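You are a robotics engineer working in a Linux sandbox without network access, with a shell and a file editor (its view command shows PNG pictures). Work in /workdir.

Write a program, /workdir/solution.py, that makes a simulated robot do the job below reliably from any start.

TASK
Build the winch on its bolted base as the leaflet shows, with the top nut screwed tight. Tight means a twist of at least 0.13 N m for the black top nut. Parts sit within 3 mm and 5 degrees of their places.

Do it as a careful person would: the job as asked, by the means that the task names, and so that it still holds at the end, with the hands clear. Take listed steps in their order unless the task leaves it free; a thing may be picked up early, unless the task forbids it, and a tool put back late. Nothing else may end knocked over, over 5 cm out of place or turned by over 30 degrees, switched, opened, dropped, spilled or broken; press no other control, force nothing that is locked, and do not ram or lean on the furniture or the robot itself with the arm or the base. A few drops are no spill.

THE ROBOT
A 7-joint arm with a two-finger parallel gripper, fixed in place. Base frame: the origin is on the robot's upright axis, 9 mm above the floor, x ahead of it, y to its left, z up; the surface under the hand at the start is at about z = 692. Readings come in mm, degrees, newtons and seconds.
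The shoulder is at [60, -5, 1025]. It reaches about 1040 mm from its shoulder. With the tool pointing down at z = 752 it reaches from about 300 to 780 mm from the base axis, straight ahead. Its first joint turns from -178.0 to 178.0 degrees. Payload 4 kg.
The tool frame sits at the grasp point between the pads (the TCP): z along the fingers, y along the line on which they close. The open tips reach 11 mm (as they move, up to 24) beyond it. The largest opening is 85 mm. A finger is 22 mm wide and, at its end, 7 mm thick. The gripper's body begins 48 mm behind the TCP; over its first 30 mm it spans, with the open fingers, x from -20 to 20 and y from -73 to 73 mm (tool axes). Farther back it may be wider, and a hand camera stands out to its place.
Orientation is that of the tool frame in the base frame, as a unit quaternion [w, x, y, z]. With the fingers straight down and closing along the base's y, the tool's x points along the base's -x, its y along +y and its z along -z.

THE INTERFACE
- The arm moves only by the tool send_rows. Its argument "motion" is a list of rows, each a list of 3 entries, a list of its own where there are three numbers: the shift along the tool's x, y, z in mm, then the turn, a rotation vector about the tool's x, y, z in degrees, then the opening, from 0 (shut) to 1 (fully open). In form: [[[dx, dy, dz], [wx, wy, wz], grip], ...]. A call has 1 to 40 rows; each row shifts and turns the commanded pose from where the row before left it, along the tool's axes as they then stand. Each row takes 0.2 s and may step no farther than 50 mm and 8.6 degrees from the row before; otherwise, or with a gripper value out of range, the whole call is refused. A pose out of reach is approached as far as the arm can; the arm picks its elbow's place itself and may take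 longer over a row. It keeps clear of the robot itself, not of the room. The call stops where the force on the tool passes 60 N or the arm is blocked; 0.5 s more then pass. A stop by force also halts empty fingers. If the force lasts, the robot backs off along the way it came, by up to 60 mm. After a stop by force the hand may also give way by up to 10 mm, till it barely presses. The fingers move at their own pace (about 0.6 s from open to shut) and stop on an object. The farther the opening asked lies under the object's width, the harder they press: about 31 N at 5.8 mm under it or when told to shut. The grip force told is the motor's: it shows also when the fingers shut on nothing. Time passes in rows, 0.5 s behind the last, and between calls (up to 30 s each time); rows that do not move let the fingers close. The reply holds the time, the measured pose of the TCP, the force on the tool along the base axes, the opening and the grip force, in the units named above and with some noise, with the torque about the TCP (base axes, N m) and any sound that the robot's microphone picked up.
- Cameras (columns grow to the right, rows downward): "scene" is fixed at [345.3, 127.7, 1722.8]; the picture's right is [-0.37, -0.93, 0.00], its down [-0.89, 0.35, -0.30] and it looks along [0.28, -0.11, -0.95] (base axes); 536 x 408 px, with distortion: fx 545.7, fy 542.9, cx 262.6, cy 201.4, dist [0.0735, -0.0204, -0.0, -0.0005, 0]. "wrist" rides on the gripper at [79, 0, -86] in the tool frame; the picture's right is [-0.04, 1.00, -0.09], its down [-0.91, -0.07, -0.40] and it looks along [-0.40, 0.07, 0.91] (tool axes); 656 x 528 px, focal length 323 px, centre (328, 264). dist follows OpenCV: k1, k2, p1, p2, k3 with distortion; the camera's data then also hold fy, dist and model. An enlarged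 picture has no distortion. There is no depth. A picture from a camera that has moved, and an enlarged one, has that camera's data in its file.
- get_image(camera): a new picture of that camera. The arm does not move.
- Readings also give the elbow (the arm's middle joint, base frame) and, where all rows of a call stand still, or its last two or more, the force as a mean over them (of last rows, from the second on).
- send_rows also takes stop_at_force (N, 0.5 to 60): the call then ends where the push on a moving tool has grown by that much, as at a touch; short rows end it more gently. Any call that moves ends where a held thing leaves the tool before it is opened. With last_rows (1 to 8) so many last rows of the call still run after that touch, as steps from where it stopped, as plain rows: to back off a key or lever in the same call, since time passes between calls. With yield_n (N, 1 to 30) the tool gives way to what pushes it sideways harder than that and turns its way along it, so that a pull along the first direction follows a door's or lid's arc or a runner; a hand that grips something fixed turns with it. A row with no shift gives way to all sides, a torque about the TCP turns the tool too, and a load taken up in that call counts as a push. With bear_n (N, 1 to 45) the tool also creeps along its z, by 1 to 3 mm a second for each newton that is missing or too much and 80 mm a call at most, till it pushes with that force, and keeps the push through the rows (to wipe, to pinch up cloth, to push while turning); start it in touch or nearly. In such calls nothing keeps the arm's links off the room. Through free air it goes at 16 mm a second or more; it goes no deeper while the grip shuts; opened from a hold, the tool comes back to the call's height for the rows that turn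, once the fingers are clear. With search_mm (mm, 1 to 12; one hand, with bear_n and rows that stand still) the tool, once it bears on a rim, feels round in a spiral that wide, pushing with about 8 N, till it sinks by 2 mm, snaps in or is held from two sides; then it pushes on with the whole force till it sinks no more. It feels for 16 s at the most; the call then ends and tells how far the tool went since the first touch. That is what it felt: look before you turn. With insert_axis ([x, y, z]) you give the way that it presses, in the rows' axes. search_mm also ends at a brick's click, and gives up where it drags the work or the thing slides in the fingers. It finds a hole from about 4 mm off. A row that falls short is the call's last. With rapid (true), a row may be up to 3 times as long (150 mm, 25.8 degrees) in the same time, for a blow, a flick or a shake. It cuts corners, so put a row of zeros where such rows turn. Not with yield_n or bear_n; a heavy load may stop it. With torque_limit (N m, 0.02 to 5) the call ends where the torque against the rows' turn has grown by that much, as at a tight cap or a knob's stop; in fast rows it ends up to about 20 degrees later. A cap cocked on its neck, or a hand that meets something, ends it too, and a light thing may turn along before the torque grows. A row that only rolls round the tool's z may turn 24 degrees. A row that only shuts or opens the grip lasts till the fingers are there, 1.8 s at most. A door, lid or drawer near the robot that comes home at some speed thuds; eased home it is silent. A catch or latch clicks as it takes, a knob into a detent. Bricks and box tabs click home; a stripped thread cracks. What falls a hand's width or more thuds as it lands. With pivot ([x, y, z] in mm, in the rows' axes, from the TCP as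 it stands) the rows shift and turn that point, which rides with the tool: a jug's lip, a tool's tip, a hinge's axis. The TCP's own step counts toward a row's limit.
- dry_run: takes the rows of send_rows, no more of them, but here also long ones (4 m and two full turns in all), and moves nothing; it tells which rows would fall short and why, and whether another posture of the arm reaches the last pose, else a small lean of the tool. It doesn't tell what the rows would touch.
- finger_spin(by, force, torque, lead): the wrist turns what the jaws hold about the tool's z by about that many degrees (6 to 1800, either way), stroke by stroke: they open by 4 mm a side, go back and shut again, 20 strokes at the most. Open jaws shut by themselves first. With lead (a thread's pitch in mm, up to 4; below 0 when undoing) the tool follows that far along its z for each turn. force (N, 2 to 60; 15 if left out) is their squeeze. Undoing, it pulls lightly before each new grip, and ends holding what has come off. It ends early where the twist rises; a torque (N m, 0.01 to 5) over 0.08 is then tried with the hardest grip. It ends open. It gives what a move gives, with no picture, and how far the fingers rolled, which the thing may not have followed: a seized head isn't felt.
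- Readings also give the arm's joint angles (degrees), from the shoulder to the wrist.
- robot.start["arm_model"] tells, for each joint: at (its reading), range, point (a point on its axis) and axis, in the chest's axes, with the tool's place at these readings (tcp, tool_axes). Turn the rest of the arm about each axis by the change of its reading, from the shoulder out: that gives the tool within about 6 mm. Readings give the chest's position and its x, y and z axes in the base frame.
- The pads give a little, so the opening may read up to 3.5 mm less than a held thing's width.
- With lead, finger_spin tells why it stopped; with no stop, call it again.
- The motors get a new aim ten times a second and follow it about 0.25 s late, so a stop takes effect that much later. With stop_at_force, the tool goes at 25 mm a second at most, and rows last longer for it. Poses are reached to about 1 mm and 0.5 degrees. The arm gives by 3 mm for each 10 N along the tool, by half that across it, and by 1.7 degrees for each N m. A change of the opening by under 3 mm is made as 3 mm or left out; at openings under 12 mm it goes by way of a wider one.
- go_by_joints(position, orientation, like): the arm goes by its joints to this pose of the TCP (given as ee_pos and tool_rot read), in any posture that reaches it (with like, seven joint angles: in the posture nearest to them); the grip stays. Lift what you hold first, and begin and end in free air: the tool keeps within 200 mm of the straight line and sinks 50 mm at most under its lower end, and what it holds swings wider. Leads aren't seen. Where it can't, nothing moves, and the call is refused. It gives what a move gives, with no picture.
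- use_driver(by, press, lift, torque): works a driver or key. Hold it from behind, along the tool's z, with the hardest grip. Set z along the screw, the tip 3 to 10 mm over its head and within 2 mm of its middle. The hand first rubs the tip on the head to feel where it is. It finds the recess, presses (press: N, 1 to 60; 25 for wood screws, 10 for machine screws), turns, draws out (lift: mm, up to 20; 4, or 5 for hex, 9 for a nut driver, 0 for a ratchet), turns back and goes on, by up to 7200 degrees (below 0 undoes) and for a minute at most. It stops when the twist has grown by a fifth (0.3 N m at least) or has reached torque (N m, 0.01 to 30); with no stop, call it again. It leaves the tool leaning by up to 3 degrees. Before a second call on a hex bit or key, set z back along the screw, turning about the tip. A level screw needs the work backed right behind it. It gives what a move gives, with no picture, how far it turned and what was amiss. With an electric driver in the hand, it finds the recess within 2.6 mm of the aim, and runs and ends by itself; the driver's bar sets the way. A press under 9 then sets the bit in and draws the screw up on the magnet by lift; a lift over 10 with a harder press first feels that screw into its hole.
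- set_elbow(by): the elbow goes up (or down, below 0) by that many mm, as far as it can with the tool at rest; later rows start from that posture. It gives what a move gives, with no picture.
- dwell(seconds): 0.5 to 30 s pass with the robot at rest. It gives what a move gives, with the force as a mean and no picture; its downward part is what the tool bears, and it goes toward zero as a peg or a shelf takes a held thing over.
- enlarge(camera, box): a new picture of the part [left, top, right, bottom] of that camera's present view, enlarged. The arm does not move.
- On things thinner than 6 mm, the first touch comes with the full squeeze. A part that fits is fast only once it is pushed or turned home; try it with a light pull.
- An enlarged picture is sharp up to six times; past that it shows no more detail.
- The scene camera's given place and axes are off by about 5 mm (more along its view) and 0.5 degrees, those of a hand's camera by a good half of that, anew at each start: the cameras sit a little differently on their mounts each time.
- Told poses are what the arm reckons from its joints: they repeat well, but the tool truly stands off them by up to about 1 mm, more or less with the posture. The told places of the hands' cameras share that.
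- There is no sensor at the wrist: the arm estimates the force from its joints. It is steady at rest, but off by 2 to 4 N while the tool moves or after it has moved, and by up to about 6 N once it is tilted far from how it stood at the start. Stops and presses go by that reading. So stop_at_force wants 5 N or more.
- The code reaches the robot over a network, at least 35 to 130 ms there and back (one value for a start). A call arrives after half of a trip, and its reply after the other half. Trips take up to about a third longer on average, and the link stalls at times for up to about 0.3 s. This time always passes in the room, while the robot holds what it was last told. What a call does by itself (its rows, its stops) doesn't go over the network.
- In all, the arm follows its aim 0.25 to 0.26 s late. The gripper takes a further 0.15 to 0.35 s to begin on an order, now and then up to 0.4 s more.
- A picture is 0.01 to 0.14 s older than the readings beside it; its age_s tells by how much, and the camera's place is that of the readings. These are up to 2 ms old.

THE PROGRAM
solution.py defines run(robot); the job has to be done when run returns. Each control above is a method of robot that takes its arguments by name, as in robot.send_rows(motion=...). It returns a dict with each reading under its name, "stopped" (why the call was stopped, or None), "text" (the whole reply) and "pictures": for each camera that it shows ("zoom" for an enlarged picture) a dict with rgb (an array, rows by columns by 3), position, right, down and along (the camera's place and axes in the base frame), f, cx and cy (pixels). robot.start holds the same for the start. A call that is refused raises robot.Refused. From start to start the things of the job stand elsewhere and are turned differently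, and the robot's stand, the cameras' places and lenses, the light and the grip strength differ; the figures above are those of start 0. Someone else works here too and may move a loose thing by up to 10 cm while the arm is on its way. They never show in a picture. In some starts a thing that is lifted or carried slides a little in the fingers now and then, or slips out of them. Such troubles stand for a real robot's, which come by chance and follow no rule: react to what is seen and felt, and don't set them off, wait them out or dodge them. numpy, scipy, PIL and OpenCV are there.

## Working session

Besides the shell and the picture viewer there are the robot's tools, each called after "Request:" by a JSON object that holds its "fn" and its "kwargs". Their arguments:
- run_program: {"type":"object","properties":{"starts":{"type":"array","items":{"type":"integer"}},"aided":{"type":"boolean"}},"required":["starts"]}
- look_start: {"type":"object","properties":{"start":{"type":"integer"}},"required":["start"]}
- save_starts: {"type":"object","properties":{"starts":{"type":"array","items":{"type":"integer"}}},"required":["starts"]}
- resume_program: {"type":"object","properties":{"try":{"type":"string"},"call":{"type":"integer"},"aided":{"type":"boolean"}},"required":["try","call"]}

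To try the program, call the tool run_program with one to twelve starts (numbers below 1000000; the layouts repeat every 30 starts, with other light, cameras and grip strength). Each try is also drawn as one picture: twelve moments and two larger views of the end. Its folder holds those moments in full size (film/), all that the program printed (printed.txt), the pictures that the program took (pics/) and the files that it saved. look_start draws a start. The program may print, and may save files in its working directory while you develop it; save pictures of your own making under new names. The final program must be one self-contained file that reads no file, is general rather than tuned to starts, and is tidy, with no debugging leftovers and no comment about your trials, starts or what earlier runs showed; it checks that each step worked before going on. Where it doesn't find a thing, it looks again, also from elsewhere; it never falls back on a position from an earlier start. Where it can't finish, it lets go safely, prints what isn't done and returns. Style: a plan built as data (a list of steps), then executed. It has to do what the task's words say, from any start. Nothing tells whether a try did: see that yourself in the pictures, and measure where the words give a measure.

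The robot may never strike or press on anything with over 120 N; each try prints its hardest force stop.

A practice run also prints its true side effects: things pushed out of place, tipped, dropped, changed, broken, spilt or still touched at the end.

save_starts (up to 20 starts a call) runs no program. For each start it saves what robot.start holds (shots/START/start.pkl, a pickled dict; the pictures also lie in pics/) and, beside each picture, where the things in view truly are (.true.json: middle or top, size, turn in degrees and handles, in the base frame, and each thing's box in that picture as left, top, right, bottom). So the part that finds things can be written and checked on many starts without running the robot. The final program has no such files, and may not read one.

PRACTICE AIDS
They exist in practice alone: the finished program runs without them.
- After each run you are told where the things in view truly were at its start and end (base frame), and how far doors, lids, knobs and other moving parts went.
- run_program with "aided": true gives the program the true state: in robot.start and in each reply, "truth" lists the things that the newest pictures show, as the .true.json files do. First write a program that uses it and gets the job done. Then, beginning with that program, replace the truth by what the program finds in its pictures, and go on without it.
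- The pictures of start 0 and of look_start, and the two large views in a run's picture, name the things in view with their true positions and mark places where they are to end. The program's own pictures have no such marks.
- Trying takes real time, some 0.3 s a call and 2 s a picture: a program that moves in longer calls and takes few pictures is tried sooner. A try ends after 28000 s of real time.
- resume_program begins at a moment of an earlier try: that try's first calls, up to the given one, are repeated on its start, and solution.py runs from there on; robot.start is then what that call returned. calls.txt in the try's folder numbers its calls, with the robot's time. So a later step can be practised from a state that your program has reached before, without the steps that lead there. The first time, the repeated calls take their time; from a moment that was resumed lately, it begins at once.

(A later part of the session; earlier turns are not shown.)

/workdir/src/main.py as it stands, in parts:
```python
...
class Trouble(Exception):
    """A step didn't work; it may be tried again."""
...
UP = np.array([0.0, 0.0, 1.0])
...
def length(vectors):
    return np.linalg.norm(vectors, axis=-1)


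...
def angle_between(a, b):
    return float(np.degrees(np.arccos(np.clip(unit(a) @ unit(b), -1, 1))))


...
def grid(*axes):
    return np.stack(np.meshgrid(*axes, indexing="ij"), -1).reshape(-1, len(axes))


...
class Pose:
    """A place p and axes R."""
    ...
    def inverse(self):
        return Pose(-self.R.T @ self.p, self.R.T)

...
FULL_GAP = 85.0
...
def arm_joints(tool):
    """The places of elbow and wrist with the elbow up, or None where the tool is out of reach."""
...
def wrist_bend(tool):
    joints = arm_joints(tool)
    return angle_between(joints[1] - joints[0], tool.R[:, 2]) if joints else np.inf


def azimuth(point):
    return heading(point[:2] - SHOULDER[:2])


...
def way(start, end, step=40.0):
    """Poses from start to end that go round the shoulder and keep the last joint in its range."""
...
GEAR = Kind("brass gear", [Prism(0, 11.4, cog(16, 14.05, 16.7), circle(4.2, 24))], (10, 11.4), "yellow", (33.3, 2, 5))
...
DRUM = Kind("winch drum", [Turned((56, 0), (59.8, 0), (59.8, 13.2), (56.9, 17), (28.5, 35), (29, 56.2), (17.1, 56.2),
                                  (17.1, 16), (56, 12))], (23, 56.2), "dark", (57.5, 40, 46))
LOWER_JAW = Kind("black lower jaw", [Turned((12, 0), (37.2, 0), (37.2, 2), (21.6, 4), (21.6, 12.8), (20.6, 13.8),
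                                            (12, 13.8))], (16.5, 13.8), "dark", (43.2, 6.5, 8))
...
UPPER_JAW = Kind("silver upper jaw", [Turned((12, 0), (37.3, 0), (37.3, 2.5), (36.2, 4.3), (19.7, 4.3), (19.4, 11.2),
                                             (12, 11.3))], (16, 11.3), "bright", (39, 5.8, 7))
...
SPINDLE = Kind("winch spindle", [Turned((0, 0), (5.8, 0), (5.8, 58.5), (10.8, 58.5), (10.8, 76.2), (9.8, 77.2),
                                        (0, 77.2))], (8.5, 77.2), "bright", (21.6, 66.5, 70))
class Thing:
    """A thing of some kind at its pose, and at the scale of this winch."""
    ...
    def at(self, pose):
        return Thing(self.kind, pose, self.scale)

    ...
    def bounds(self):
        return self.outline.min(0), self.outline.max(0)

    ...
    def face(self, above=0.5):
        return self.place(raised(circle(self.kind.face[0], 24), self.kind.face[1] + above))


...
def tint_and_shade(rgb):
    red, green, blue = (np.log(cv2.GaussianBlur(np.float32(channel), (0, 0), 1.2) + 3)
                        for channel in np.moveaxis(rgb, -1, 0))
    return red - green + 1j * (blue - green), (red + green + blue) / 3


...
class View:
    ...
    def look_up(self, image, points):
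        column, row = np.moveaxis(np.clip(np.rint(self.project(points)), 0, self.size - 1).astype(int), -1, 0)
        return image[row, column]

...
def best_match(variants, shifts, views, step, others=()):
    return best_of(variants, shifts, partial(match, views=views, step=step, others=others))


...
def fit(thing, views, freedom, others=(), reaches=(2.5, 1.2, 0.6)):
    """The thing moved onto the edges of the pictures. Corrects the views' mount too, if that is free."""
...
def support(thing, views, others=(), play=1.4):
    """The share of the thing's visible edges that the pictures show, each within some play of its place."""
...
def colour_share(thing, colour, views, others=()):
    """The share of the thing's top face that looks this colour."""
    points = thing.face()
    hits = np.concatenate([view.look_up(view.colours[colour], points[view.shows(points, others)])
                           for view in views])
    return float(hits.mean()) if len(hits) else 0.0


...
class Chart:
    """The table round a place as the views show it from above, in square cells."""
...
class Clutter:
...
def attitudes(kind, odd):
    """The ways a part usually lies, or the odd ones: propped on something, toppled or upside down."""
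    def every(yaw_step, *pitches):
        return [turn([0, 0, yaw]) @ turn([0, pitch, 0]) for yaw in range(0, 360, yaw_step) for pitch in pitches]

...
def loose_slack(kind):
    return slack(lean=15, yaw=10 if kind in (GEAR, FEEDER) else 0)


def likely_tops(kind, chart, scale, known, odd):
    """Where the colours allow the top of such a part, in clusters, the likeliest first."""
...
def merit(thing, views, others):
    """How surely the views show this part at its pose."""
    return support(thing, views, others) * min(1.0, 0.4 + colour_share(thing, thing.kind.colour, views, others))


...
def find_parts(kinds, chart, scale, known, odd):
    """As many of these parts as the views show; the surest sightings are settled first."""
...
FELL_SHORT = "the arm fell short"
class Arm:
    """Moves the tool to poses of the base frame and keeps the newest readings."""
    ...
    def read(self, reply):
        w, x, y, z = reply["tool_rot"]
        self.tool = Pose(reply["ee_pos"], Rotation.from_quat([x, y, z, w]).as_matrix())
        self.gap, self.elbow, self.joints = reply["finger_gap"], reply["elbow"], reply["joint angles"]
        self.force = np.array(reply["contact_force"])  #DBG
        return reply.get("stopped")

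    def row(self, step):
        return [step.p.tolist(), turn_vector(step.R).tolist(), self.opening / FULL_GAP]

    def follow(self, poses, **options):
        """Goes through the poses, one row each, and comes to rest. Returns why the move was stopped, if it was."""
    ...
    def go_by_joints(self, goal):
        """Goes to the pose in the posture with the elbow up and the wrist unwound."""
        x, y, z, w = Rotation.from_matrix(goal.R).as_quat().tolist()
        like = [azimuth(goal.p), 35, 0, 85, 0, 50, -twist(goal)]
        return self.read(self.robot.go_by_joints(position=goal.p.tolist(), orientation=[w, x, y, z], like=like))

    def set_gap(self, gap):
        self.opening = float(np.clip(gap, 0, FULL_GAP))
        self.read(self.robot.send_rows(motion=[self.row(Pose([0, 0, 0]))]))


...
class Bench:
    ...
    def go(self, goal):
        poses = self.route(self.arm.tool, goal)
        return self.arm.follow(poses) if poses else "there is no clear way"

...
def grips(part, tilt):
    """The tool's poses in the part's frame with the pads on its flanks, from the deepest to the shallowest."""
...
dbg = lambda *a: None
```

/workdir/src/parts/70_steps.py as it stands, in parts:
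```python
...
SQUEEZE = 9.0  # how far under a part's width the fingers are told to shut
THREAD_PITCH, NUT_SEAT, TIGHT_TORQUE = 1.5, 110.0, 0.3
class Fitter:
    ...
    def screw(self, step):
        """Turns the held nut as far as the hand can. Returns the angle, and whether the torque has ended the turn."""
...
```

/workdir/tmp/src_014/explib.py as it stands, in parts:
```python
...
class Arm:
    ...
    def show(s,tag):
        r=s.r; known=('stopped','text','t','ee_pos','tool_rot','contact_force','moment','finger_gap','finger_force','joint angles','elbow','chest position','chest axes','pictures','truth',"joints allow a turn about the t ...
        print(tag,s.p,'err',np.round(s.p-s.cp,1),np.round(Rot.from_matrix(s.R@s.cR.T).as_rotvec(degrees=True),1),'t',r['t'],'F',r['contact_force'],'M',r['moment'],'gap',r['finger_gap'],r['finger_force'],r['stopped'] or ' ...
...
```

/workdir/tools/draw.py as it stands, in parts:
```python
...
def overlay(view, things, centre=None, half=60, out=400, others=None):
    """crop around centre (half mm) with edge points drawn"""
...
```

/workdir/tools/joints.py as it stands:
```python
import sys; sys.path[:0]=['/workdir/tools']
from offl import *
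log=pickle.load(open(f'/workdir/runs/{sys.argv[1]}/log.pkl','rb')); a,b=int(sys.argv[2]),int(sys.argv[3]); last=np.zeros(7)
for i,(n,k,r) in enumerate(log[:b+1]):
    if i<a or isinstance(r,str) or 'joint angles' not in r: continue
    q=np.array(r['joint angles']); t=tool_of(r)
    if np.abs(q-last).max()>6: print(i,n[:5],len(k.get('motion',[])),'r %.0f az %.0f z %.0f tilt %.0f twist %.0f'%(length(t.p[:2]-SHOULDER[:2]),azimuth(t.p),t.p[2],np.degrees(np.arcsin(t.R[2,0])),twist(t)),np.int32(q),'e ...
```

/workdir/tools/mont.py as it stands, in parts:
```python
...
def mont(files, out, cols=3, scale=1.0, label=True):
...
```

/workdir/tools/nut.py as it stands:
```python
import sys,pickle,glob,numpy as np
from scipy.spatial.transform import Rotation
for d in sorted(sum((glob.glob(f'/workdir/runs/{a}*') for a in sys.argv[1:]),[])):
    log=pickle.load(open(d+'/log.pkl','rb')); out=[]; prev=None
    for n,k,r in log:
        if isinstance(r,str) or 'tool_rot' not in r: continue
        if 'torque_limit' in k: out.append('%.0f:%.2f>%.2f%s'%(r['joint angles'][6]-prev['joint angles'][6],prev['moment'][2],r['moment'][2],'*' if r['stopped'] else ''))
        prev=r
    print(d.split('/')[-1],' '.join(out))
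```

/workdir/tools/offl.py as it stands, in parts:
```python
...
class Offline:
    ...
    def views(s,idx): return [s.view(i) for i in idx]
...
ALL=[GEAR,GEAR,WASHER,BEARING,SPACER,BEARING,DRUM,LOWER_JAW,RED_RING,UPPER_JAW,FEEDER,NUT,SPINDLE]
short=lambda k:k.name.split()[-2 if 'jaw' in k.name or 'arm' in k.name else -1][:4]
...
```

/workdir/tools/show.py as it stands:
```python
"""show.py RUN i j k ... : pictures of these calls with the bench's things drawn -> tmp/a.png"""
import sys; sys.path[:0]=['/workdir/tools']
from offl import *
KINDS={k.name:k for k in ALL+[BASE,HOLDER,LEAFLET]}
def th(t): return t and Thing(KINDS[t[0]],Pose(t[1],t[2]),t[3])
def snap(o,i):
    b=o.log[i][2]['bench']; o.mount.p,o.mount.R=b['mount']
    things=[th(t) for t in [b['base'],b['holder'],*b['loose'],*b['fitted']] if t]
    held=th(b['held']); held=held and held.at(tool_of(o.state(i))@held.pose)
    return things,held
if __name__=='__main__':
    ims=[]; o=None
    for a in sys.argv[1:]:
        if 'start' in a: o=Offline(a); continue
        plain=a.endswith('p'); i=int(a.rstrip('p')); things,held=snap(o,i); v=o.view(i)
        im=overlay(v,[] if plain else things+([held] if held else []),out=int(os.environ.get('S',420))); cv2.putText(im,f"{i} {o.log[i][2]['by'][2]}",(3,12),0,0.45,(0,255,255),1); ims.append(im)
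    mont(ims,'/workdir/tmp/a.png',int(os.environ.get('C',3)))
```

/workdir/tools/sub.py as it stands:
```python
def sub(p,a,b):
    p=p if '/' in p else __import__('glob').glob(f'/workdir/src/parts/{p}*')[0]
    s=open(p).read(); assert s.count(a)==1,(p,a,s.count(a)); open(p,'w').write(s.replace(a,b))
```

```bash
cd /workdir
sed -i "s/print('\\\\n' \* 60)/print(' ' * 2500)/" src/dev.py; grep "fit brass gear" runs/016_start10/printed.txt | cut -c1-100 | tail -3; cat > tools/stock.py <<'EOF'
"""stock.py RUN k [odd] : redo take_stock on the k-th survey (6 views), with the bench as it was just after"""
import sys; sys.path[:0]=['/workdir/tools']
from show import *
def survey(run,k):
    o=Offline(run); idx=o.sharp[6*k:6*k+6]; vs=o.views(idx)
    j=next((i for i in o.close if i>idx[-1] and 'calibrate' not in o.log[i][2]['by']),idx[-1]); snap(o,j); b=o.log[j][2]['bench']
    return o,vs,b
if __name__=='__main__':
    o,vs,b=survey(sys.argv[1],int(sys.argv[2])); base=th(b['base']); fitted=list(map(th,b['fitted'])); kinds=list(ALL)
    for f in fitted: kinds.remove(f.kind)
    t=time.time(); chart=Chart(base.pose.p,vs); known=[base,th(b['holder']),th(b['leaflet'])]+fitted
    found=find_parts(kinds,chart,base.scale,known,len(sys.argv)>3); print('%.0f s'%(time.time()-t))
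    for v,x in sorted(find_parts.seen,key=lambda e:-e[0]):
        if v>.42: print('*' if x in found else ' ',short(x.kind),'%.2f'%v,(x.pose.p-UP*base.pose.p[2]).round(1),'lean %.0f low %.1f'%(x.pose.lean,x.bounds[0][2]-base.pose.p[2]))
EOF
export OMP_NUM_THREADS=1 OPENBLAS_NUM_THREADS=1; (timeout 300 python3 tools/stock.py 016_start4 1 | grep "gear" > tmp/o1.txt &) ; timeout 300 python3 tools/stock.py 016_start4 0; sleep 2; cat tmp/o1.txt
```

```text
  #140   fit brass gear [0.96 0.96 0.96 0.96] 0 [603.9, 247.9, 733.1] lean 0.0
  #151   fit brass gear [0.83 0.83 0.83 0.83] 0 [569.0, -117.7, 774.9] lean 0.2
  #160   fit brass gear [0.82 0.82 0.82 0.82] 0 [570.1, -117.9, 751.2] lean 0.0
18 s
* spac 0.86 [421.2 291.3  -0.3] lean 1 low -0.5
* ring 0.81 [ 733.4 -137.4   -0.2] lean 0 low -0.2
* wash 0.81 [594.9  -7.6  17.5] lean 0 low 17.4
* bear 0.76 [356.8 297.7  -0.7] lean 1 low -1.1
* nut 0.74 [483.1 191.6  -0.8] lean 0 low -0.9
* gear 0.73 [414.5 138.2  -0.3] lean 1 low -0.7
* drum 0.72 [667.2 322.2  -0.2] lean 0 low -0.2
* feed 0.71 [ 505.8 -144.     5. ] lean 18 low -0.9
* lowe 0.66 [704.5 -65.2  -0.4] lean 1 low -1.1
* uppe 0.61 [583.6 409.6  -0.8] lean 1 low -1.1
* bear 0.61 [843.9   7.   -1.3] lean 3 low -2.0
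* spin 0.54 [ 627.1 -231.    -0.7] lean 1 low -0.8
  nut 0.42 [844.4   7.4  -1.7] lean 6 low -3.7
* gear 0.77 [415.  138.   -0.2] lean 1 low -0.4
  gear 0.44 [468.7  12.7   9. ] lean 9 low 6.6
```

```bash
cd /workdir && cat > tmp/t21.py <<'EOF'
import sys; sys.path[:0]=['/workdir/tools']
from stock import *
o,vs,b=survey('016_start4',0); base=th(b['base']); chart=Chart(base.pose.p,vs); known=[base,th(b['holder']),th(b['leaflet'])]; z=base.pose.p[2]
ims=[]
for kind,p in ((GEAR,[468.7,12.6,z]),(SPINDLE,[627.5,-230.5,z])):
    g=best_match([Thing(kind,Pose(p,R),base.scale) for R in attitudes(kind,False)],np.zeros((1,3)),vs,2); g=fit(g,vs,loose_slack(kind),reaches=(3,2,1.2))
    print(g.pose.p,g.pose.lean,'support',[round(support(g,[v],known),2) for v in vs],'col',[round(colour_share(g,kind.colour,[v],known),2) for v in vs],merit(g,vs,known))
    print([(len(t),t.mean(0).round().tolist()) for t in likely_tops(kind,chart,base.scale,known,False)][:6])
    ims+=[overlay(v,[],g.top,40 if kind is GEAR else 60,200) for v in vs]
    for v in vs:
        tint,shade=tint_and_shade(v.rgb); off=(v.look_up(tint,g.face())-o.palette[0])/o.palette[1]; print('%.0f %.1f'%(np.median(np.angle(off,deg=True)),np.median(abs(off))),end=' | ')
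    print()
mont(ims,'tmp/a.png',6)
EOF
export OMP_NUM_THREADS=1 OPENBLAS_NUM_THREADS=1; timeout 300 python3 tmp/t21.py | sed 's/np.float64//g'
```

```text
[468.6   13.03 700.08] 0.9034111353796384 support [(0.56), (0.79), (0.78), (0.65), (0.79), 0.0] col [1.0, 1.0, 1.0, 1.0, 1.0, 0.0] 0.705989110707804
[(1236, [418.0, 139.0, 726.0]), (1361, [469.0, 16.0, 727.0]), (25294, [606.0, 135.0, 728.0]), (3125, [631.0, -502.0, 734.0]), (5834, [617.0, -108.0, 727.0]), (30, [811.0, 59.0, 731.0])]
-68 3.5 | -64 3.7 | -65 3.8 | -64 3.7 | -66 3.9 | 31 1.2 | 
[ 627.08 -230.31  699.88] 0.45014565923124433 support [(0.66), (0.49), (0.43), 0.0, 0.0, 0.0] col [1.0, 1.0, 1.0, 0.0, 0.0, 0.0] 0.5314685314685315
[(30597, [753.0, 202.0, 792.0]), (8859, [599.0, -500.0, 793.0]), (47423, [233.0, 577.0, 792.0]), (342, [625.0, -226.0, 784.0]), (897, [851.0, -111.0, 791.0]), (5821, [574.0, 377.0, 791.0])]
45 1.1 | 45 1.1 | 44 1.1 | 117 0.1 | 12 0.3 | 26 1.1 | 
```

View /workdir/tmp/a.png

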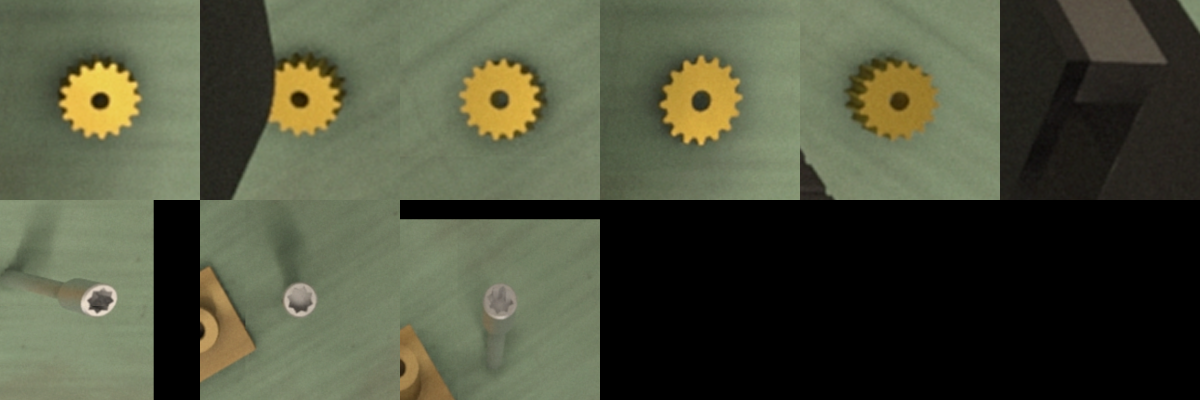

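```bash
cd /workdir && cat > tmp/e2.py <<'EOF'
import sys; sys.path.insert(0,'tools')
from sub import sub
sub('00','from collections import namedtuple\n','from collections import namedtuple\nfrom contextlib import suppress\n')
sub('10','''def wrist_bend(tool):
    joints = arm_joints(tool)
    return angle_between(joints[1] - joints[0], tool.R[:, 2]) if joints else np.inf


''','')
sub('20','(21.6, 66.5, 70)','(21.6, 67, 54)')
sub('20','and the least and greatest height of the pads\' lower end.','and the best and the worst height for the pads\' lower end.')
sub('60','from the deepest to the shallowest.','from the best to the worst.')
sub('60','for early in (0, 4, 8):','for early in (0, 4, 8, 14):')
sub('40','FELL_SHORT = "the arm fell short"','FELL_SHORT, NO_WAY = "the arm fell short", "there is no clear way"')
sub('40','''in the posture with the elbow up and the wrist unwound."""''','''in the posture with the elbow up and the wrist unwound, if the arm finds a way."""''')
sub('40','''        return self.read(self.robot.go_by_joints(''','''        with suppress(self.robot.Refused):
            self.read(self.robot.go_by_joints(''')
sub('50','''if poses else "there is no clear way"''','''if poses else NO_WAY''')
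sub('50','''        """Goes to the goal. A wrist that has wound up on the way is unwound high up, where it stands straight."""
        stopped = self.go(goal)
        if stopped == FELL_SHORT or not stopped and abs(self.arm.joints[4]) > 100:
            dbg("unwind", self.arm.joints)  #DBG
            stations = (self.station(500, azimuth(self.base.pose.p), tilt) for tilt in range(0, 75, 5))
            station = min(stations, key=wrist_bend)
            stopped = self.go(station) or self.arm.go_by_joints(station) or self.go(goal)
''','''        """Goes to the goal; failing that, or with the wrist wound up, once more from a fresh posture high up."""
        stopped = self.go(goal)
        if stopped in (FELL_SHORT, NO_WAY) or not stopped and abs(self.arm.joints[4]) > 115:
            dbg("unwind", self.arm.joints, stopped)  #DBG
            station = self.station(500, azimuth(self.base.pose.p), 18)
            if not self.go(station):
                self.arm.go_by_joints(station)
            stopped = self.go(goal)
''')
sub('35','''    variants = [Thing(kind, Pose(-axes[:, 2] * kind.face[1] * scale[2], axes), scale) for axes in attitudes(kind, odd)]
''','''    between_cells = grid((0, 0.5), (0, 0.5), [0]) * chart.CELL if kind is GEAR and not odd else [0]
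    variants = [Thing(kind, Pose(shift - axes[:, 2] * kind.face[1] * scale[2], axes), scale)
                for axes in attitudes(kind, odd) for shift in between_cells]
''')
sub('35','''(True, (False, True) if odd else (), 0.45)]
''','''(True, (False, True) if odd else (), 0.45)]
    rounds += [(True, (), 0.33)] * odd
''')
sub('35','''    find_parts.seen = seen  #DBG
''','''    find_parts.seen = seen  #DBG
    dbg("  merits", [(t.kind.name[-8:], round(float(v), 2), round(t.pose.lean)) for v, t in seen if t in found and (v < 0.62 or t.pose.lean > 25)], "false", [(t.kind.name[-8:], round(float(v), 2)) for v, t in seen if v > 0.33 and all(length(t.pose.p - o.pose.p) > 25 for o in found)])  #DBG
''')
sub('70','THREAD_PITCH, NUT_SEAT, TIGHT_TORQUE = 1.5, 110.0, 0.3','''THREAD_PITCH, NUT_SEAT = 1.5, 110.0
TIGHT_TORQUE = 0.5  # N m; well over what is asked, since the joints' friction shows in the reading
LONGEST_THREAD = 1900.0  # degrees; past them the pads are slipping on a seated nut, and half the torque will do''')
sub('70','''            self.screw(7.5)
''','''            self.screw(seat, 7.5, TIGHT_TORQUE)
''')
sub('70','''    def screw(self, step):
        """Turns the held nut''','''    def screw(self, nut, step, torque):
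        """Turns the gripped nut''')
sub('70','np.arange(1, 41) * step]','np.arange(1, 39) * step]')
sub('70','''bench, bench.held), poses))
        stopped = arm.follow(poses, torque_limit=TIGHT_TORQUE) or ""''','''bench, nut), poses))
        stopped = arm.follow(poses, torque_limit=torque) or ""''')
sub('70','''        snug = False
        for _ in range(30):''','''        snug, turned = False, 0.0
        for _ in range(40):''')
sub('70','''            bench.held = nut.at(arm.tool.inverse() @ nut.pose)
            self.check_grip()
            angle, tight = self.screw(2.5 if snug else 5.0)
            bench.held = None
''','''            if not self.grips(nut):
                raise Trouble("the nut isn't in the fingers")
            angle, tight = self.screw(nut, 2.5 if snug else 5.2, TIGHT_TORQUE / (1 + (turned > LONGEST_THREAD)))
            turned += angle
''')
sub('70','''    def check_grip(self):
        held = self.bench.held
        if self.arm.gap < held.width - 0.6 * SQUEEZE:
''','''    def grips(self, part):
        return self.arm.gap > part.width - 0.6 * SQUEEZE

    def check_grip(self):
        held = self.bench.held
        if not self.grips(held):
''')
sub('70','''        except Trouble:
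            if bench.held:''','''        except (Trouble, bench.robot.Refused):
            if bench.held:''')
sub('35','''        return every(45, 12, 26) + every(360, 180) * (kind in (DRUM, LOWER_JAW, UPPER_JAW))
''','''        return every(45, 12, 26) + (every(360, 180) if kind in (DRUM, LOWER_JAW, UPPER_JAW) else every(15, 90)[:12])
''')
EOF
python3 tmp/e2.py && sed -i 's/self\.grips(/self.has_hold_of(/; s/    def grips(self, part)/    def has_hold_of(self, part)/' src/parts/70_steps.py && cat > src/dev_drop.py <<'EOF'

# dev only: lets go of each part once on its way, to exercise the recovery
_follow = Arm.follow; _dropped = set(); _rng = np.random.default_rng()
def _dropping(self, poses, **options):
    import sys
    f = globals().get('FITTER'); held = f and f.bench.held; key = f and len(f.bench.fitted)
    if held and key not in _dropped and sys._getframe(1).f_code.co_name == 'go' and len(poses) > 6:
        _dropped.add(key)
        k = int(_rng.integers(2, min(len(poses), 34))); leg = [self.tool, *poses[:k + 3]]
        rows = [self.row(a.inverse() @ b) for a, b in zip(leg, leg[1:])]
        for r in rows[k - 1:]: r[2] = min(1, (held.width + 4) / FULL_GAP)
        self.read(self.robot.send_rows(motion=rows)); self.set_gap(self.opening)
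        dbg('DROP', held.kind.name, (poses[k].p - f.bench.base.pose.p).round())
        return 'the held thing left the tool'
    return _follow(self, poses, **options)
Arm.follow = _dropping
EOF
tools/build.sh src/dev_drop.py
```

```text
(no output)
```

Request:
{"fn": "run_program", "kwargs": {"starts": [0,1,4,5,6,9], "aided": true}}

```text
start 0: the program ran to its end; ended at 997 s after 752 calls; force stops 0; side effects: none; picture: runs/018_start0/film.png
truly, at the start (base frame, mm): brass gear middle [678.0, -92.0, 697.0], turned -173.0 degrees; brass gear middle [524.0, 159.0, 697.0], turned -1.0 degrees; white thrust washer middle [554.0, -142.0, 712.0], turned -91.0 degrees; roller bearing middle [726.0, -67.0, 699.0], turned 82.0 degrees; roller bearing middle [561.0, 388.0, 699.0], turned 167.0 degrees; blue spacer middle [765.0, 294.0, 696.0], turned -45.0 degrees; winch drum middle [689.0, 142.0, 720.0], turned 3.0 degrees; black lower jaw middle [536.0, 312.0, 699.0], turned 111.0 degrees; red stripper ring middle [384.0, -223.0, 696.0], turned 85.0 degrees; silver upper jaw middle [643.0, -289.0, 697.0], turned 12.0 degrees; feeder arm middle [506.0, -19.0, 705.0], turned -142.0 degrees; winch spindle middle [360.0, -159.0, 730.0], turned -106.0 degrees; black top nut middle [466.0, 241.0, 698.0], turned -80.0 degrees; wooden parts holder middle [534.0, -218.0, 711.0], turned -105.0 degrees
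truly, at the end (base frame, mm): brass gear middle [593.0, 15.0, 716.0], turned -97.0 degrees; brass gear middle [579.0, -59.0, 716.0], turned -7.0 degrees; white thrust washer middle [586.0, -23.0, 725.0], turned -8.0 degrees; roller bearing middle [587.0, -22.0, 735.0], turned 72.0 degrees; roller bearing middle [620.0, 84.0, 708.0], turned 94.0 degrees; blue spacer middle [587.0, -23.0, 747.0], turned -92.0 degrees; winch drum middle [689.0, 142.0, 720.0], turned 3.0 degrees; black lower jaw middle [536.0, 312.0, 699.0], turned 111.0 degrees; red stripper ring middle [384.0, -223.0, 696.0], turned 85.0 degrees; silver upper jaw middle [643.0, -289.0, 697.0], turned 12.0 degrees; feeder arm middle [496.0, 8.0, 701.0], turned -145.0 degrees; winch spindle middle [360.0, -159.0, 730.0], turned -106.0 degrees; black top nut middle [466.0, 241.0, 698.0], turned -80.0 degrees; winch leaflet middle [881.0, -90.0, 823.0], turned -99.0 degrees
                                                                                                                                                                                                                                                                                                                                                                                                                                                                                                                                                                                                                                                                                                                                                                                                                                                                                                                                                                                                                                                                                                                                                                                                                                                                                                                                                                                                                                                                                                     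                                                                                                                                                                                                                                                                                                                                                                                                                                                                                                                                                                                                                                                                                                                                                                                                                                                                                                                                                                                                                                                                       
real 897 s, cpu 173 s

start 1: the program ran to its end; ended at 1503 s after 1135 calls; force stops 0; side effects: none; picture: runs/018_start1/film.png
truly, at the start (base frame, mm): brass gear middle [188.0, -331.0, 705.0], turned -159.0 degrees; brass gear middle [357.0, -634.0, 705.0], turned 81.0 degrees; white thrust washer middle [-154.0, -364.0, 720.0], turned 170.0 degrees; roller bearing middle [68.0, -340.0, 707.0], turned 92.0 degrees; roller bearing middle [-183.0, -553.0, 707.0], turned 111.0 degrees; blue spacer middle [-100.0, -500.0, 704.0], turned 8.0 degrees; winch drum middle [146.0, -528.0, 727.0], turned 157.0 degrees; black lower jaw middle [-321.0, -536.0, 706.0], turned -1.0 degrees; red stripper ring middle [289.0, -367.0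, 704.0], turned -24.0 degrees; silver upper jaw middle [330.0, -498.0, 705.0], turned 87.0 degrees; feeder arm middle [-112.0, -647.0, 704.0], turned 73.0 degrees; winch spindle middle [-166.0, -596.0, 737.0], turned -73.0 degrees; black top nut middle [275.0, -567.0, 706.0], turned -160.0 degrees; bottle cap middle [466.0, -324.0, 877.0], turned -29.0 degrees; vinegar bottle middle [466.0, -324.0, 791.0], turned -29.0 degrees
truly, at the end (base frame, mm): winch drum middle [-1.0, -505.0, 748.0], turned 143.0 degrees; black lower jaw middle [-1.0, -505.0, 782.0], turned 142.0 degrees; red stripper ring middle [-1.0, -506.0, 783.0], turned -59.0 degrees; silver upper jaw middle [-1.0, -506.0, 794.0], turned 12.0 degrees; feeder arm middle [2.0, -620.0, 713.0], turned 11.0 degrees; winch spindle middle [-166.0, -596.0, 737.0], turned -73.0 degrees; black top nut middle [275.0, -567.0, 706.0], turned -160.0 degrees; winch leaflet middle [-14.0, -773.0, 814.0], turned 176.0 degrees; wooden parts holder middle [-220.0, -345.0, 719.0], turned 164.0 degrees
                                                                                                                                                                                                                                                                                                                                                                                                                                                                                                                                                                                                                                                                                                                                                                                                                                                                                                                                                                                                                                                                                                                                                                                                                                                                                                                                                                              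                                                                                                                                                                                                                                                                                                                                                                                                                                                                                                                                                                                                                                                                                                                                                                                                                                                                                                                                                                                                                                                                                                                                                                                             
real 1301 s, cpu 277 s

start 4: the program ran to its end; ended at 1169 s after 858 calls; force stops 0; side effects: none; picture: runs/018_start4/film.png
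truly, at the start (base frame, mm): brass gear middle [415.0, 138.0, 706.0], turned 80.0 degrees; brass gear middle [469.0, 13.0, 706.0], turned -78.0 degrees; white thrust washer middle [595.0, -7.0, 721.0], turned 115.0 degrees; roller bearing middle [843.0, 7.0, 708.0], turned -58.0 degrees; roller bearing middle [357.0, 298.0, 708.0], turned -6.0 degrees; blue spacer middle [421.0, 291.0, 705.0], turned 137.0 degrees; winch drum middle [667.0, 322.0, 728.0], turned -63.0 degrees; black lower jaw middle [705.0, -65.0, 707.0], turned -82.0 degrees; red stripper ring middle [734.0, -137.0, 705.0], turned 42.0 degrees; silver upper jaw middle [584.0, 409.0, 706.0], turned 95.0 degrees; feeder arm middle [494.0, -149.0, 705.0], turned -156.0 degrees; winch spindle middle [628.0, -230.0, 738.0], turned -123.0 degrees; black top nut middle [483.0, 192.0, 707.0], turned -79.0 degrees
truly, at the end (base frame, mm): brass gear middle [594.0, 169.0, 724.0], turned -30.0 degrees; brass gear middle [611.0, 99.0, 724.0], turned -104.0 degrees; white thrust washer middle [603.0, 134.0, 733.0], turned -124.0 degrees; roller bearing middle [777.0, 123.0, 716.0], turned -163.0 degrees; roller bearing middle [603.0, 134.0, 742.0], turned -34.0 degrees; blue spacer middle [602.0, 135.0, 754.0], turned -167.0 degrees; winch drum middle [667.0, 322.0, 728.0], turned -63.0 degrees; black lower jaw middle [705.0, -65.0, 707.0], turned -82.0 degrees; red stripper ring middle [734.0, -137.0, 705.0], turned 42.0 degrees; silver upper jaw middle [584.0, 409.0, 706.0], turned 95.0 degrees; feeder arm middle [494.0, -149.0, 705.0], turned -156.0 degrees; winch spindle middle [628.0, -230.0, 738.0], turned -123.0 degrees; black top nut middle [483.0, 192.0, 707.0], turned -79.0 degrees; winch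 leaflet middle [863.0, 254.0, 823.0], turned -78.0 degrees; wooden parts holder middle [612.0, -81.0, 720.0], turned -77.0 degrees; bottle cap middle [927.0, -166.0, 888.0], turned -150.0 degrees
                                                                                                                                                                                                                                                                                                                                                                                                                                                                                                                                                                                                                                                                                                                                                                                                                                                                                                                                                                                                                                                                                                                                                                                                                                                                                                                                                                                                                                                                                                                                                                                                                                                                                                                                                                                                                                                                                                                                                                                                                                                                                                                                                                                                                                                                                           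                                                                                                                                                                                                                                                                                
real 1005 s, cpu 190 s

start 5: the program ran to its end; ended at 2272 s after 2105 calls; force stops 0; side effects: wi ring was dropped, not set down; picture: runs/018_start5/film.png
truly, at the start (base frame, mm): brass gear middle [714.0, 302.0, 671.0], turned 7.0 degrees; brass gear middle [648.0, 325.0, 671.0], turned 84.0 degrees; white thrust washer middle [530.0, -149.0, 685.0], turned 84.0 degrees; roller bearing middle [567.0, 216.0, 673.0], turned -112.0 degrees; roller bearing middle [430.0, -38.0, 673.0], turned -95.0 degrees; blue spacer middle [428.0, 184.0, 670.0], turned -122.0 degrees; winch drum middle [741.0, 204.0, 692.0], turned -72.0 degrees; black lower jaw middle [605.0, 392.0, 672.0], turned -105.0 degrees; red stripper ring middle [704.0, -155.0, 670.0], turned 40.0 degrees; silver upper jaw middle [660.0, -293.0, 671.0], turned -72.0 degrees; feeder arm middle [589.0, -48.0, 680.0], turned 137.0 degrees; winch spindle middle [763.0, -270.0, 702.0], turned 102.0 degrees; black top nut middle [773.0, 32.0, 671.0], turned -125.0 degrees; bottle cap middle [462.0, 319.0, 844.0], turned 13.0 degrees; vinegar bottle middle [462.0, 319.0, 758.0], turned 13.0 degrees
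truly, at the end (base frame, mm): winch drum middle [637.0, 12.0, 711.0], turned -122.0 degrees; black lower jaw middle [638.0, 13.0, 744.0], turned -130.0 degrees; red stripper ring middle [633.0, 6.0, 751.0], turned 55.0 degrees; silver upper jaw middle [660.0, -293.0, 671.0], turned -72.0 degrees; feeder arm middle [373.0, -239.0, 670.0], turned 150.0 degrees; winch spindle middle [763.0, -270.0, 702.0], turned 102.0 degrees; black top nut middle [773.0, 32.0, 671.0], turned -125.0 degrees; wooden parts holder middle [546.0, -227.0, 684.0], turned -78.0 degrees; winch leaflet middle [919.0, -36.0, 799.0], turned -95.0 degrees
                                                                                                                                                                                                                                                                                                                                                                                                                                                                                                                                                                                                                                                                                                                                                                                                                                                                                                                                                                                                                                                                                                                                                                                                                                                                                                                                                                                                                                                                                                                                                                                                                                                                                                                                                                                                                                 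                                                                                                                                                                                                                                                                                                                                                                                                                                                                                                                                                                                                                                                                                                                                          
real 2026 s, cpu 418 s

start 6: the program ran to its end; ended at 1189 s after 942 calls; force stops 0; side effects: none; picture: runs/018_start6/film.png
truly, at the start (base frame, mm): brass gear middle [442.0, 192.0, 824.0], turned -67.0 degrees; brass gear middle [439.0, -86.0, 824.0], turned -129.0 degrees; white thrust washer middle [527.0, -148.0, 841.0], turned -100.0 degrees; roller bearing middle [507.0, 148.0, 826.0], turned -97.0 degrees; roller bearing middle [392.0, 255.0, 826.0], turned -156.0 degrees; blue spacer middle [465.0, 367.0, 823.0], turned -27.0 degrees; winch drum middle [641.0, 307.0, 849.0], turned 119.0 degrees; black lower jaw middle [692.0, -239.0, 825.0], turned 155.0 degrees; red stripper ring middle [523.0, 253.0, 822.0], turned -180.0 degrees; silver upper jaw middle [739.0, -71.0, 824.0], turned -64.0 degrees; feeder arm middle [569.0, -258.0, 823.0], turned -106.0 degrees; winch spindle middle [801.0, -247.0, 861.0], turned 65.0 degrees; black top nut middle [565.0, 439.0, 825.0], turned 167.0 degrees
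truly, at the end (base frame, mm): roller bearing middle [585.0, 30.0, 893.0], turned -155.0 degrees; winch drum middle [586.0, 30.0, 872.0], turned 101.0 degrees; black lower jaw middle [682.0, -99.0, 825.0], turned -179.0 degrees; red stripper ring middle [523.0, 253.0, 822.0], turned -180.0 degrees; silver upper jaw middle [740.0, -71.0, 824.0], turned -62.0 degrees; feeder arm middle [569.0, -258.0, 823.0], turned -106.0 degrees; winch spindle middle [801.0, -247.0, 861.0], turned 65.0 degrees; wooden parts holder middle [515.0, -233.0, 840.0], turned -98.0 degrees; winch leaflet middle [924.0, 95.0, 960.0], turned -79.0 degrees
                                                                                                                                                                                                                                                                                                                                                                                                                                                                                                                                                                                                                                                                                                                                                                                                                                                                                                                                                                                                                                                                                                                                                                                                                                                                                                                                                                                                                                                                                                                                                                                                                                                                                                                                                                                                                              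                                                                                                                                                                                                                                                                                                                                                                                                                                                                                                                                                                                                                                                                                                                                             
real 1030 s, cpu 191 s

start 9: the program ran to its end; ended at 2412 s after 1819 calls; force stops 0; side effects: wi gear0 was dropped, not set down; wi drum was dropped, not set down; wi gear1 was dropped, not set down; wi washer was dropped, not set down; picture: runs/018_start9/film.png
truly, at the start (base frame, mm): brass gear middle [398.0, -60.0, 665.0], turned 36.0 degrees; brass gear middle [723.0, 59.0, 665.0], turned 107.0 degrees; white thrust washer middle [534.0, -79.0, 681.0], turned -119.0 degrees; roller bearing middle [618.0, 277.0, 667.0], turned -163.0 degrees; roller bearing middle [457.0, 351.0, 667.0], turned -54.0 degrees; blue spacer middle [545.0, 189.0, 664.0], turned -17.0 degrees; winch drum middle [426.0, 167.0, 689.0], turned -174.0 degrees; black lower jaw middle [628.0, -75.0, 666.0], turned -27.0 degrees; red stripper ring middle [296.0, -183.0, 664.0], turned -21.0 degrees; silver upper jaw middle [734.0, 164.0, 665.0], turned -46.0 degrees; feeder arm middle [547.0, -310.0, 664.0], turned -162.0 degrees; winch spindle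 middle [637.0, -187.0, 700.0], turned -57.0 degrees; black top nut middle [572.0, 257.0, 666.0], turned 147.0 degrees
truly, at the end (base frame, mm): brass gear middle [579.0, 25.0, 685.0], turned 137.0 degrees; brass gear middle [587.0, 95.0, 685.0], turned -118.0 degrees; white thrust washer middle [583.0, 60.0, 695.0], turned -57.0 degrees; roller bearing middle [583.0, 59.0, 705.0], turned -177.0 degrees; roller bearing middle [583.0, 59.0, 731.0], turned -90.0 degrees; blue spacer middle [583.0, 60.0, 718.0], turned -25.0 degrees; winch drum middle [503.0, 263.0, 698.0], turned 94.0 degrees; black lower jaw middle [628.0, -75.0, 666.0], turned -27.0 degrees; red stripper ring middle [296.0, -183.0, 664.0], turned -21.0 degrees; silver upper jaw middle [734.0, 164.0, 665.0], turned -46.0 degrees; feeder arm middle [547.0, -310.0, 664.0], turned -162.0 degrees; winch spindle middle [637.0, -187.0, 700.0], turned -57.0 degrees; black top nut middle [576.0, 255.0, 666.0], turned 148.0 degrees
                                                                                                                                                                                                                                                                                                                                                                                                                                                                                                                                                                                                                                                                                                                                                                                                                                                                                                                                                                                                                                                                                                                                                                                                                                                                                                                                                                                                                                          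                                                                                                                                                                                                                                                                                                                                                                                                                                                                                                                                                                                                                                                                                                                                                                                                                                                                                                                                                                                                                                                                                                                                 
real 2396 s, cpu 909 s
```

```bash
cd /workdir; for s in 0 1 4 5 6 9; do echo "--- $s: $(grep -c DROP runs/018_start$s/printed.txt) drops"; n=$(grep -n DROP runs/018_start$s/printed.txt | tail -1 | cut -d: -f1); tail -n +$n runs/018_start$s/printed.txt | grep -v "=== step\|left the tool" | head -13 | cut -c1-170 | sed 's/  */ /g'; done
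```

```text
--- 0: 5 drops
 #423 DROP blue spacer [152. 243. 85.]
 #429 fit blue spacer [0.36 0.36 0.37 0.42] 0 [585.6, -22.3, 740.7] lean 0.0
 #461 merits [] false []
 #461 stock 8 missing ['roller bearing']
 #492 merits [(' bearing', 0.41, 90)] false [(' bearing', 0.37)]
 #492 stock 9 missing []
 #497 fit blue spacer [0.98 0.98 0.97 0.97] 0 [755.2, 265.9, 691.9] lean 0.0
 #497 pick blue spacer cost 1.6 tilt 35 twist 24 spare 14
 #503 before [0.16 0.48 0. ] support 0.91
 #509 fit blue spacer [0.97 0.97 0.97 0.97] 0 [586.1, -22.1, 819.1] lean 0.3
 #509 held [-0.1 0.2 -0.2] [-0. 0. 0.]
 #512 lower [ 0.6 -0.1 -0.4] [-0.8 1. 5.5] gap 0.1 
 #518 fit blue spacer [0.89 0.89 0.87 0.87] 0 [585.7, -22.7, 742.4] lean 0.0
--- 1: 11 drops
 #878 DROP feeder arm [-66. -88. 142.]
 #884 fit feeder arm [0.67 0.46 0.64 0.45] 0 [-0.3, -505.8, 793.3] lean 0.0
 #916 merits [] false [('eder arm', 0.43)]
 #916 stock 2 missing ['feeder arm']
 #947 merits [('eder arm', 0.65, 178)] false []
 #947 stock 3 missing []
 #952 fit feeder arm [0.85 0.85] 0 [-8.8, -622.6, 706.7] lean 178.8
 #952 park feeder arm
 #957 fit feeder arm [0.85 0.85] 0 [-8.8, -622.4, 706.7] lean 178.8
put on the feeder arm: the feeder arm is in the way and can't be moved
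 #991 merits [] false []
 #991 stock 3 missing []
 #996 fit feeder arm [0.86 0.86] 0 [-8.8, -622.8, 706.7] lean 178.7
--- 4: 6 drops
 #601 DROP roller bearing [ 15. -26. 181.]
 #607 fit ller bearing [0.47 0.47 0.45 0.45] 0 [602.3, 134.7, 758.3] lean 0.0
 #639 merits [] false []
 #639 stock 7 missing ['roller bearing']
 #670 merits [(' bearing', 0.41, 89)] false []
 #670 stock 8 missing []
 #675 fit ller bearing [0.67 0.67] 0 [778.8, 115.7, 716.6] lean 90.1
 #675 park roller bearing
 #680 fit ller bearing [0.69 0.69] 0 [778.9, 115.8, 716.8] lean 90.0
put on the upper bearing: the roller bearing is in the way and can't be moved
 #714 merits [] false []
 #714 stock 8 missing []
 #719 fit ller bearing [0.69 0.69] 0 [778.9, 115.9, 716.2] lean 89.0
--- 5: 9 drops
 #807 DROP red stripper ring [ 0. -0. 161.]
 #813 fit tripper ring [0.39 0.33 0.44 0.32] 0 [637.7, 12.8, 738.5] lean 0.0
 #846 merits [] false []
 #846 stock 4 missing ['red stripper ring']
 #877 merits [] false []
 #877 stock 4 missing ['red stripper ring']
 #909 merits [] false []
 #909 stock 4 missing ['red stripper ring']
 #940 merits [] false []
 #940 stock 4 missing ['red stripper ring']
 #972 merits [] false []
 #972 stock 4 missing ['red stripper ring']
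 #1003 merits [] false []
--- 6: 8 drops
 #684 DROP black lower jaw [ 30. -45. 200.]
 #690 fit ck lower jaw [0.06 0.15 0.08 0.17] 1 [585.8, 30.0, 935.9] lean 0.0
 #722 merits [] false []
 #722 stock 5 missing ['black lower jaw']
 #753 merits [('ower jaw', 0.68, 180)] false []
 #753 stock 6 missing []
 #758 fit ck lower jaw [0.72 0.72] 0 [682.6, -98.2, 832.5] lean 179.8
 #758 park black lower jaw
 #763 fit ck lower jaw [0.83 0.83] 0 [682.6, -98.3, 832.1] lean 179.9
put on the lower jaw: the black lower jaw is in the way and can't be moved
 #797 merits [] false []
 #797 stock 6 missing []
 #802 fit ck lower jaw [0.84 0.84] 0 [682.7, -98.3, 831.9] lean 180.0
--- 9: 7 drops
 #524 DROP winch drum [ 0. 0. 270.]
 #530 fit winch drum [0.27 0.27 0.34 0.3 ] 0 [583.4, 58.9, 678.1] lean 0.0
 #564 merits [] false []
 #564 stock 6 missing ['winch drum']
 #595 merits [] false []
 #595 stock 6 missing ['winch drum']
 #627 merits [] false []
 #627 stock 6 missing ['winch drum']
 #658 merits [] false []
 #658 stock 6 missing ['winch drum']
 #690 merits [] false []
 #690 stock 6 missing ['winch drum']
 #721 merits [] false []
```

```bash
cd /workdir && for s in 0 1 4 5 6 9; do echo "--- $s"; n=$(grep -n DROP runs/018_start$s/printed.txt | tail -1 | cut -d: -f1); head -n $n runs/018_start$s/printed.txt | grep  "^put\|park\|unw\|missing \['\|merits \[(" | grep -v "arrive: the held thing left" | cut -c1-140 | sed 's/  */ /g; s/false.*//' | uniq -f1 | head -14; done
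```

```text
--- 0
 #33 merits [('pper jaw', 0.6, 1), (' spindle', 0.47, 0)] 
 #60 merits [(' bearing', 0.6, 1), ('pper jaw', 0.62, 1), (' spindle', 0.45, 0)] 
 #66 park feeder arm
 #352 stock 9 missing ['roller bearing']
 #383 merits [(' bearing', 0.56, 86)] 
--- 1
 #33 merits [(' spindle', 0.55, 0)] 
 #60 merits [(' spindle', 0.56, 0)] 
 #440 stock 8 missing ['blue spacer']
 #471 merits [('e spacer', 0.7, 91)] 
 #706 merits [('eder arm', 0.53, 21)] 
--- 4
 #33 merits [(' bearing', 0.62, 1), ('pper jaw', 0.62, 1), (' spindle', 0.53, 0)] 
 #59 merits [(' bearing', 0.6, 2), (' spindle', 0.52, 1)] 
 #194 stock 11 missing ['brass gear']
 #225 merits [('ass gear', 0.37, 20)] 
 #306 merits [('t washer', 0.61, 17)] 
 #394 stock 9 missing ['roller bearing']
put on the lower bearing: the hand didn't arrive: stopped in row 19: the held thing left the tool; the commanded pose is now the measured on
 #480 merits [(' bearing', 0.61, 1)] 
--- 5
 #33 merits [('pper jaw', 0.6, 1), (' spindle', 0.53, 0), ('eder arm', 0.61, 18)] 
 #61 merits [('pper jaw', 0.6, 1), (' spindle', 0.54, 0), ('eder arm', 0.59, 17)] 
 #66 park feeder arm
 #116 merits [('eder arm', 0.47, 22)] 
 #200 park feeder arm
put on the thrust washer: the feeder arm isn't in the fingers
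 #247 stock 10 missing ['feeder arm']
 #278 merits [('eder arm', 0.55, 12)] 
 #283 park feeder arm
 #659 stock 6 missing ['winch drum']
--- 6
 #348 stock 9 missing ['roller bearing']
 #459 stock 8 missing ['roller bearing']
 #490 merits [(' bearing', 0.49, 90)] 
--- 9
 #33 merits [(' spindle', 0.57, 0)] 
 #61 merits [(' spindle', 0.54, 0)] 
 #121 park brass gear
```

```bash
cd /workdir && export OMP_NUM_THREADS=1 OPENBLAS_NUM_THREADS=1; grep -A12 "step 6 put on the upper bearing attempt 0" runs/018_start0/printed.txt | cut -c1-130; grep -A9 "#383 merits" runs/018_start0/printed.txt | cut -c1-130; S=316 C=4 timeout 300 python3 tools/show.py 018_start0 522 018_start1 951 018_start4 674 018_start5 811p 813p 018_start6 757 018_start9 535p 555p 2>&1 | tail -3
```

```text
  #518 === step 6 put on the upper bearing attempt 0
  #523   fit ller bearing [0.84 0.84] 0 [611.7, 82.3, 705.2] lean 89.7
  #523 park roller bearing
  #528   fit ller bearing [0.85 0.85] 1 [611.9, 81.0, 702.9] lean 89.3
put on the upper bearing: the roller bearing is in the way and can't be moved
  #530 === step 6 put on the upper bearing attempt 1
  #563   merits [] false []
  #563 stock 8 missing []
  #568   fit ller bearing [0.74 0.67] 0 [611.4, 81.0, 703.5] lean 91.5
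  #568 park roller bearing
  #573   fit ller bearing [0.75 0.7 ] 0 [611.5, 81.0, 703.2] lean 90.8
put on the upper bearing: the roller bearing is in the way and can't be moved
  #575 === step 6 put on the upper bearing attempt 2
    b=o.log[i][2]['bench']; o.mount.p,o.mount.R=b['mount']
      ~~~~~~~~~~~^^^^^^^^^
KeyError: 'bench'
```

```bash
cd /workdir && export OMP_NUM_THREADS=1 OPENBLAS_NUM_THREADS=1; python3 - <<'EOF'
import sys; sys.path.insert(0,'tools')
from sub import sub
sub('tools/show.py',"i=int(a.rstrip('p'));","i=min(o.close+o.sharp,key=lambda j:abs(j-int(a.rstrip('p'))));")
EOF
S=316 C=4 timeout 300 python3 tools/show.py 018_start0 522 018_start1 951 018_start4 674 018_start5 811p 813p 018_start6 757 018_start9 535p 555p 2>&1 | tail -3
```

```text
(no output)
```

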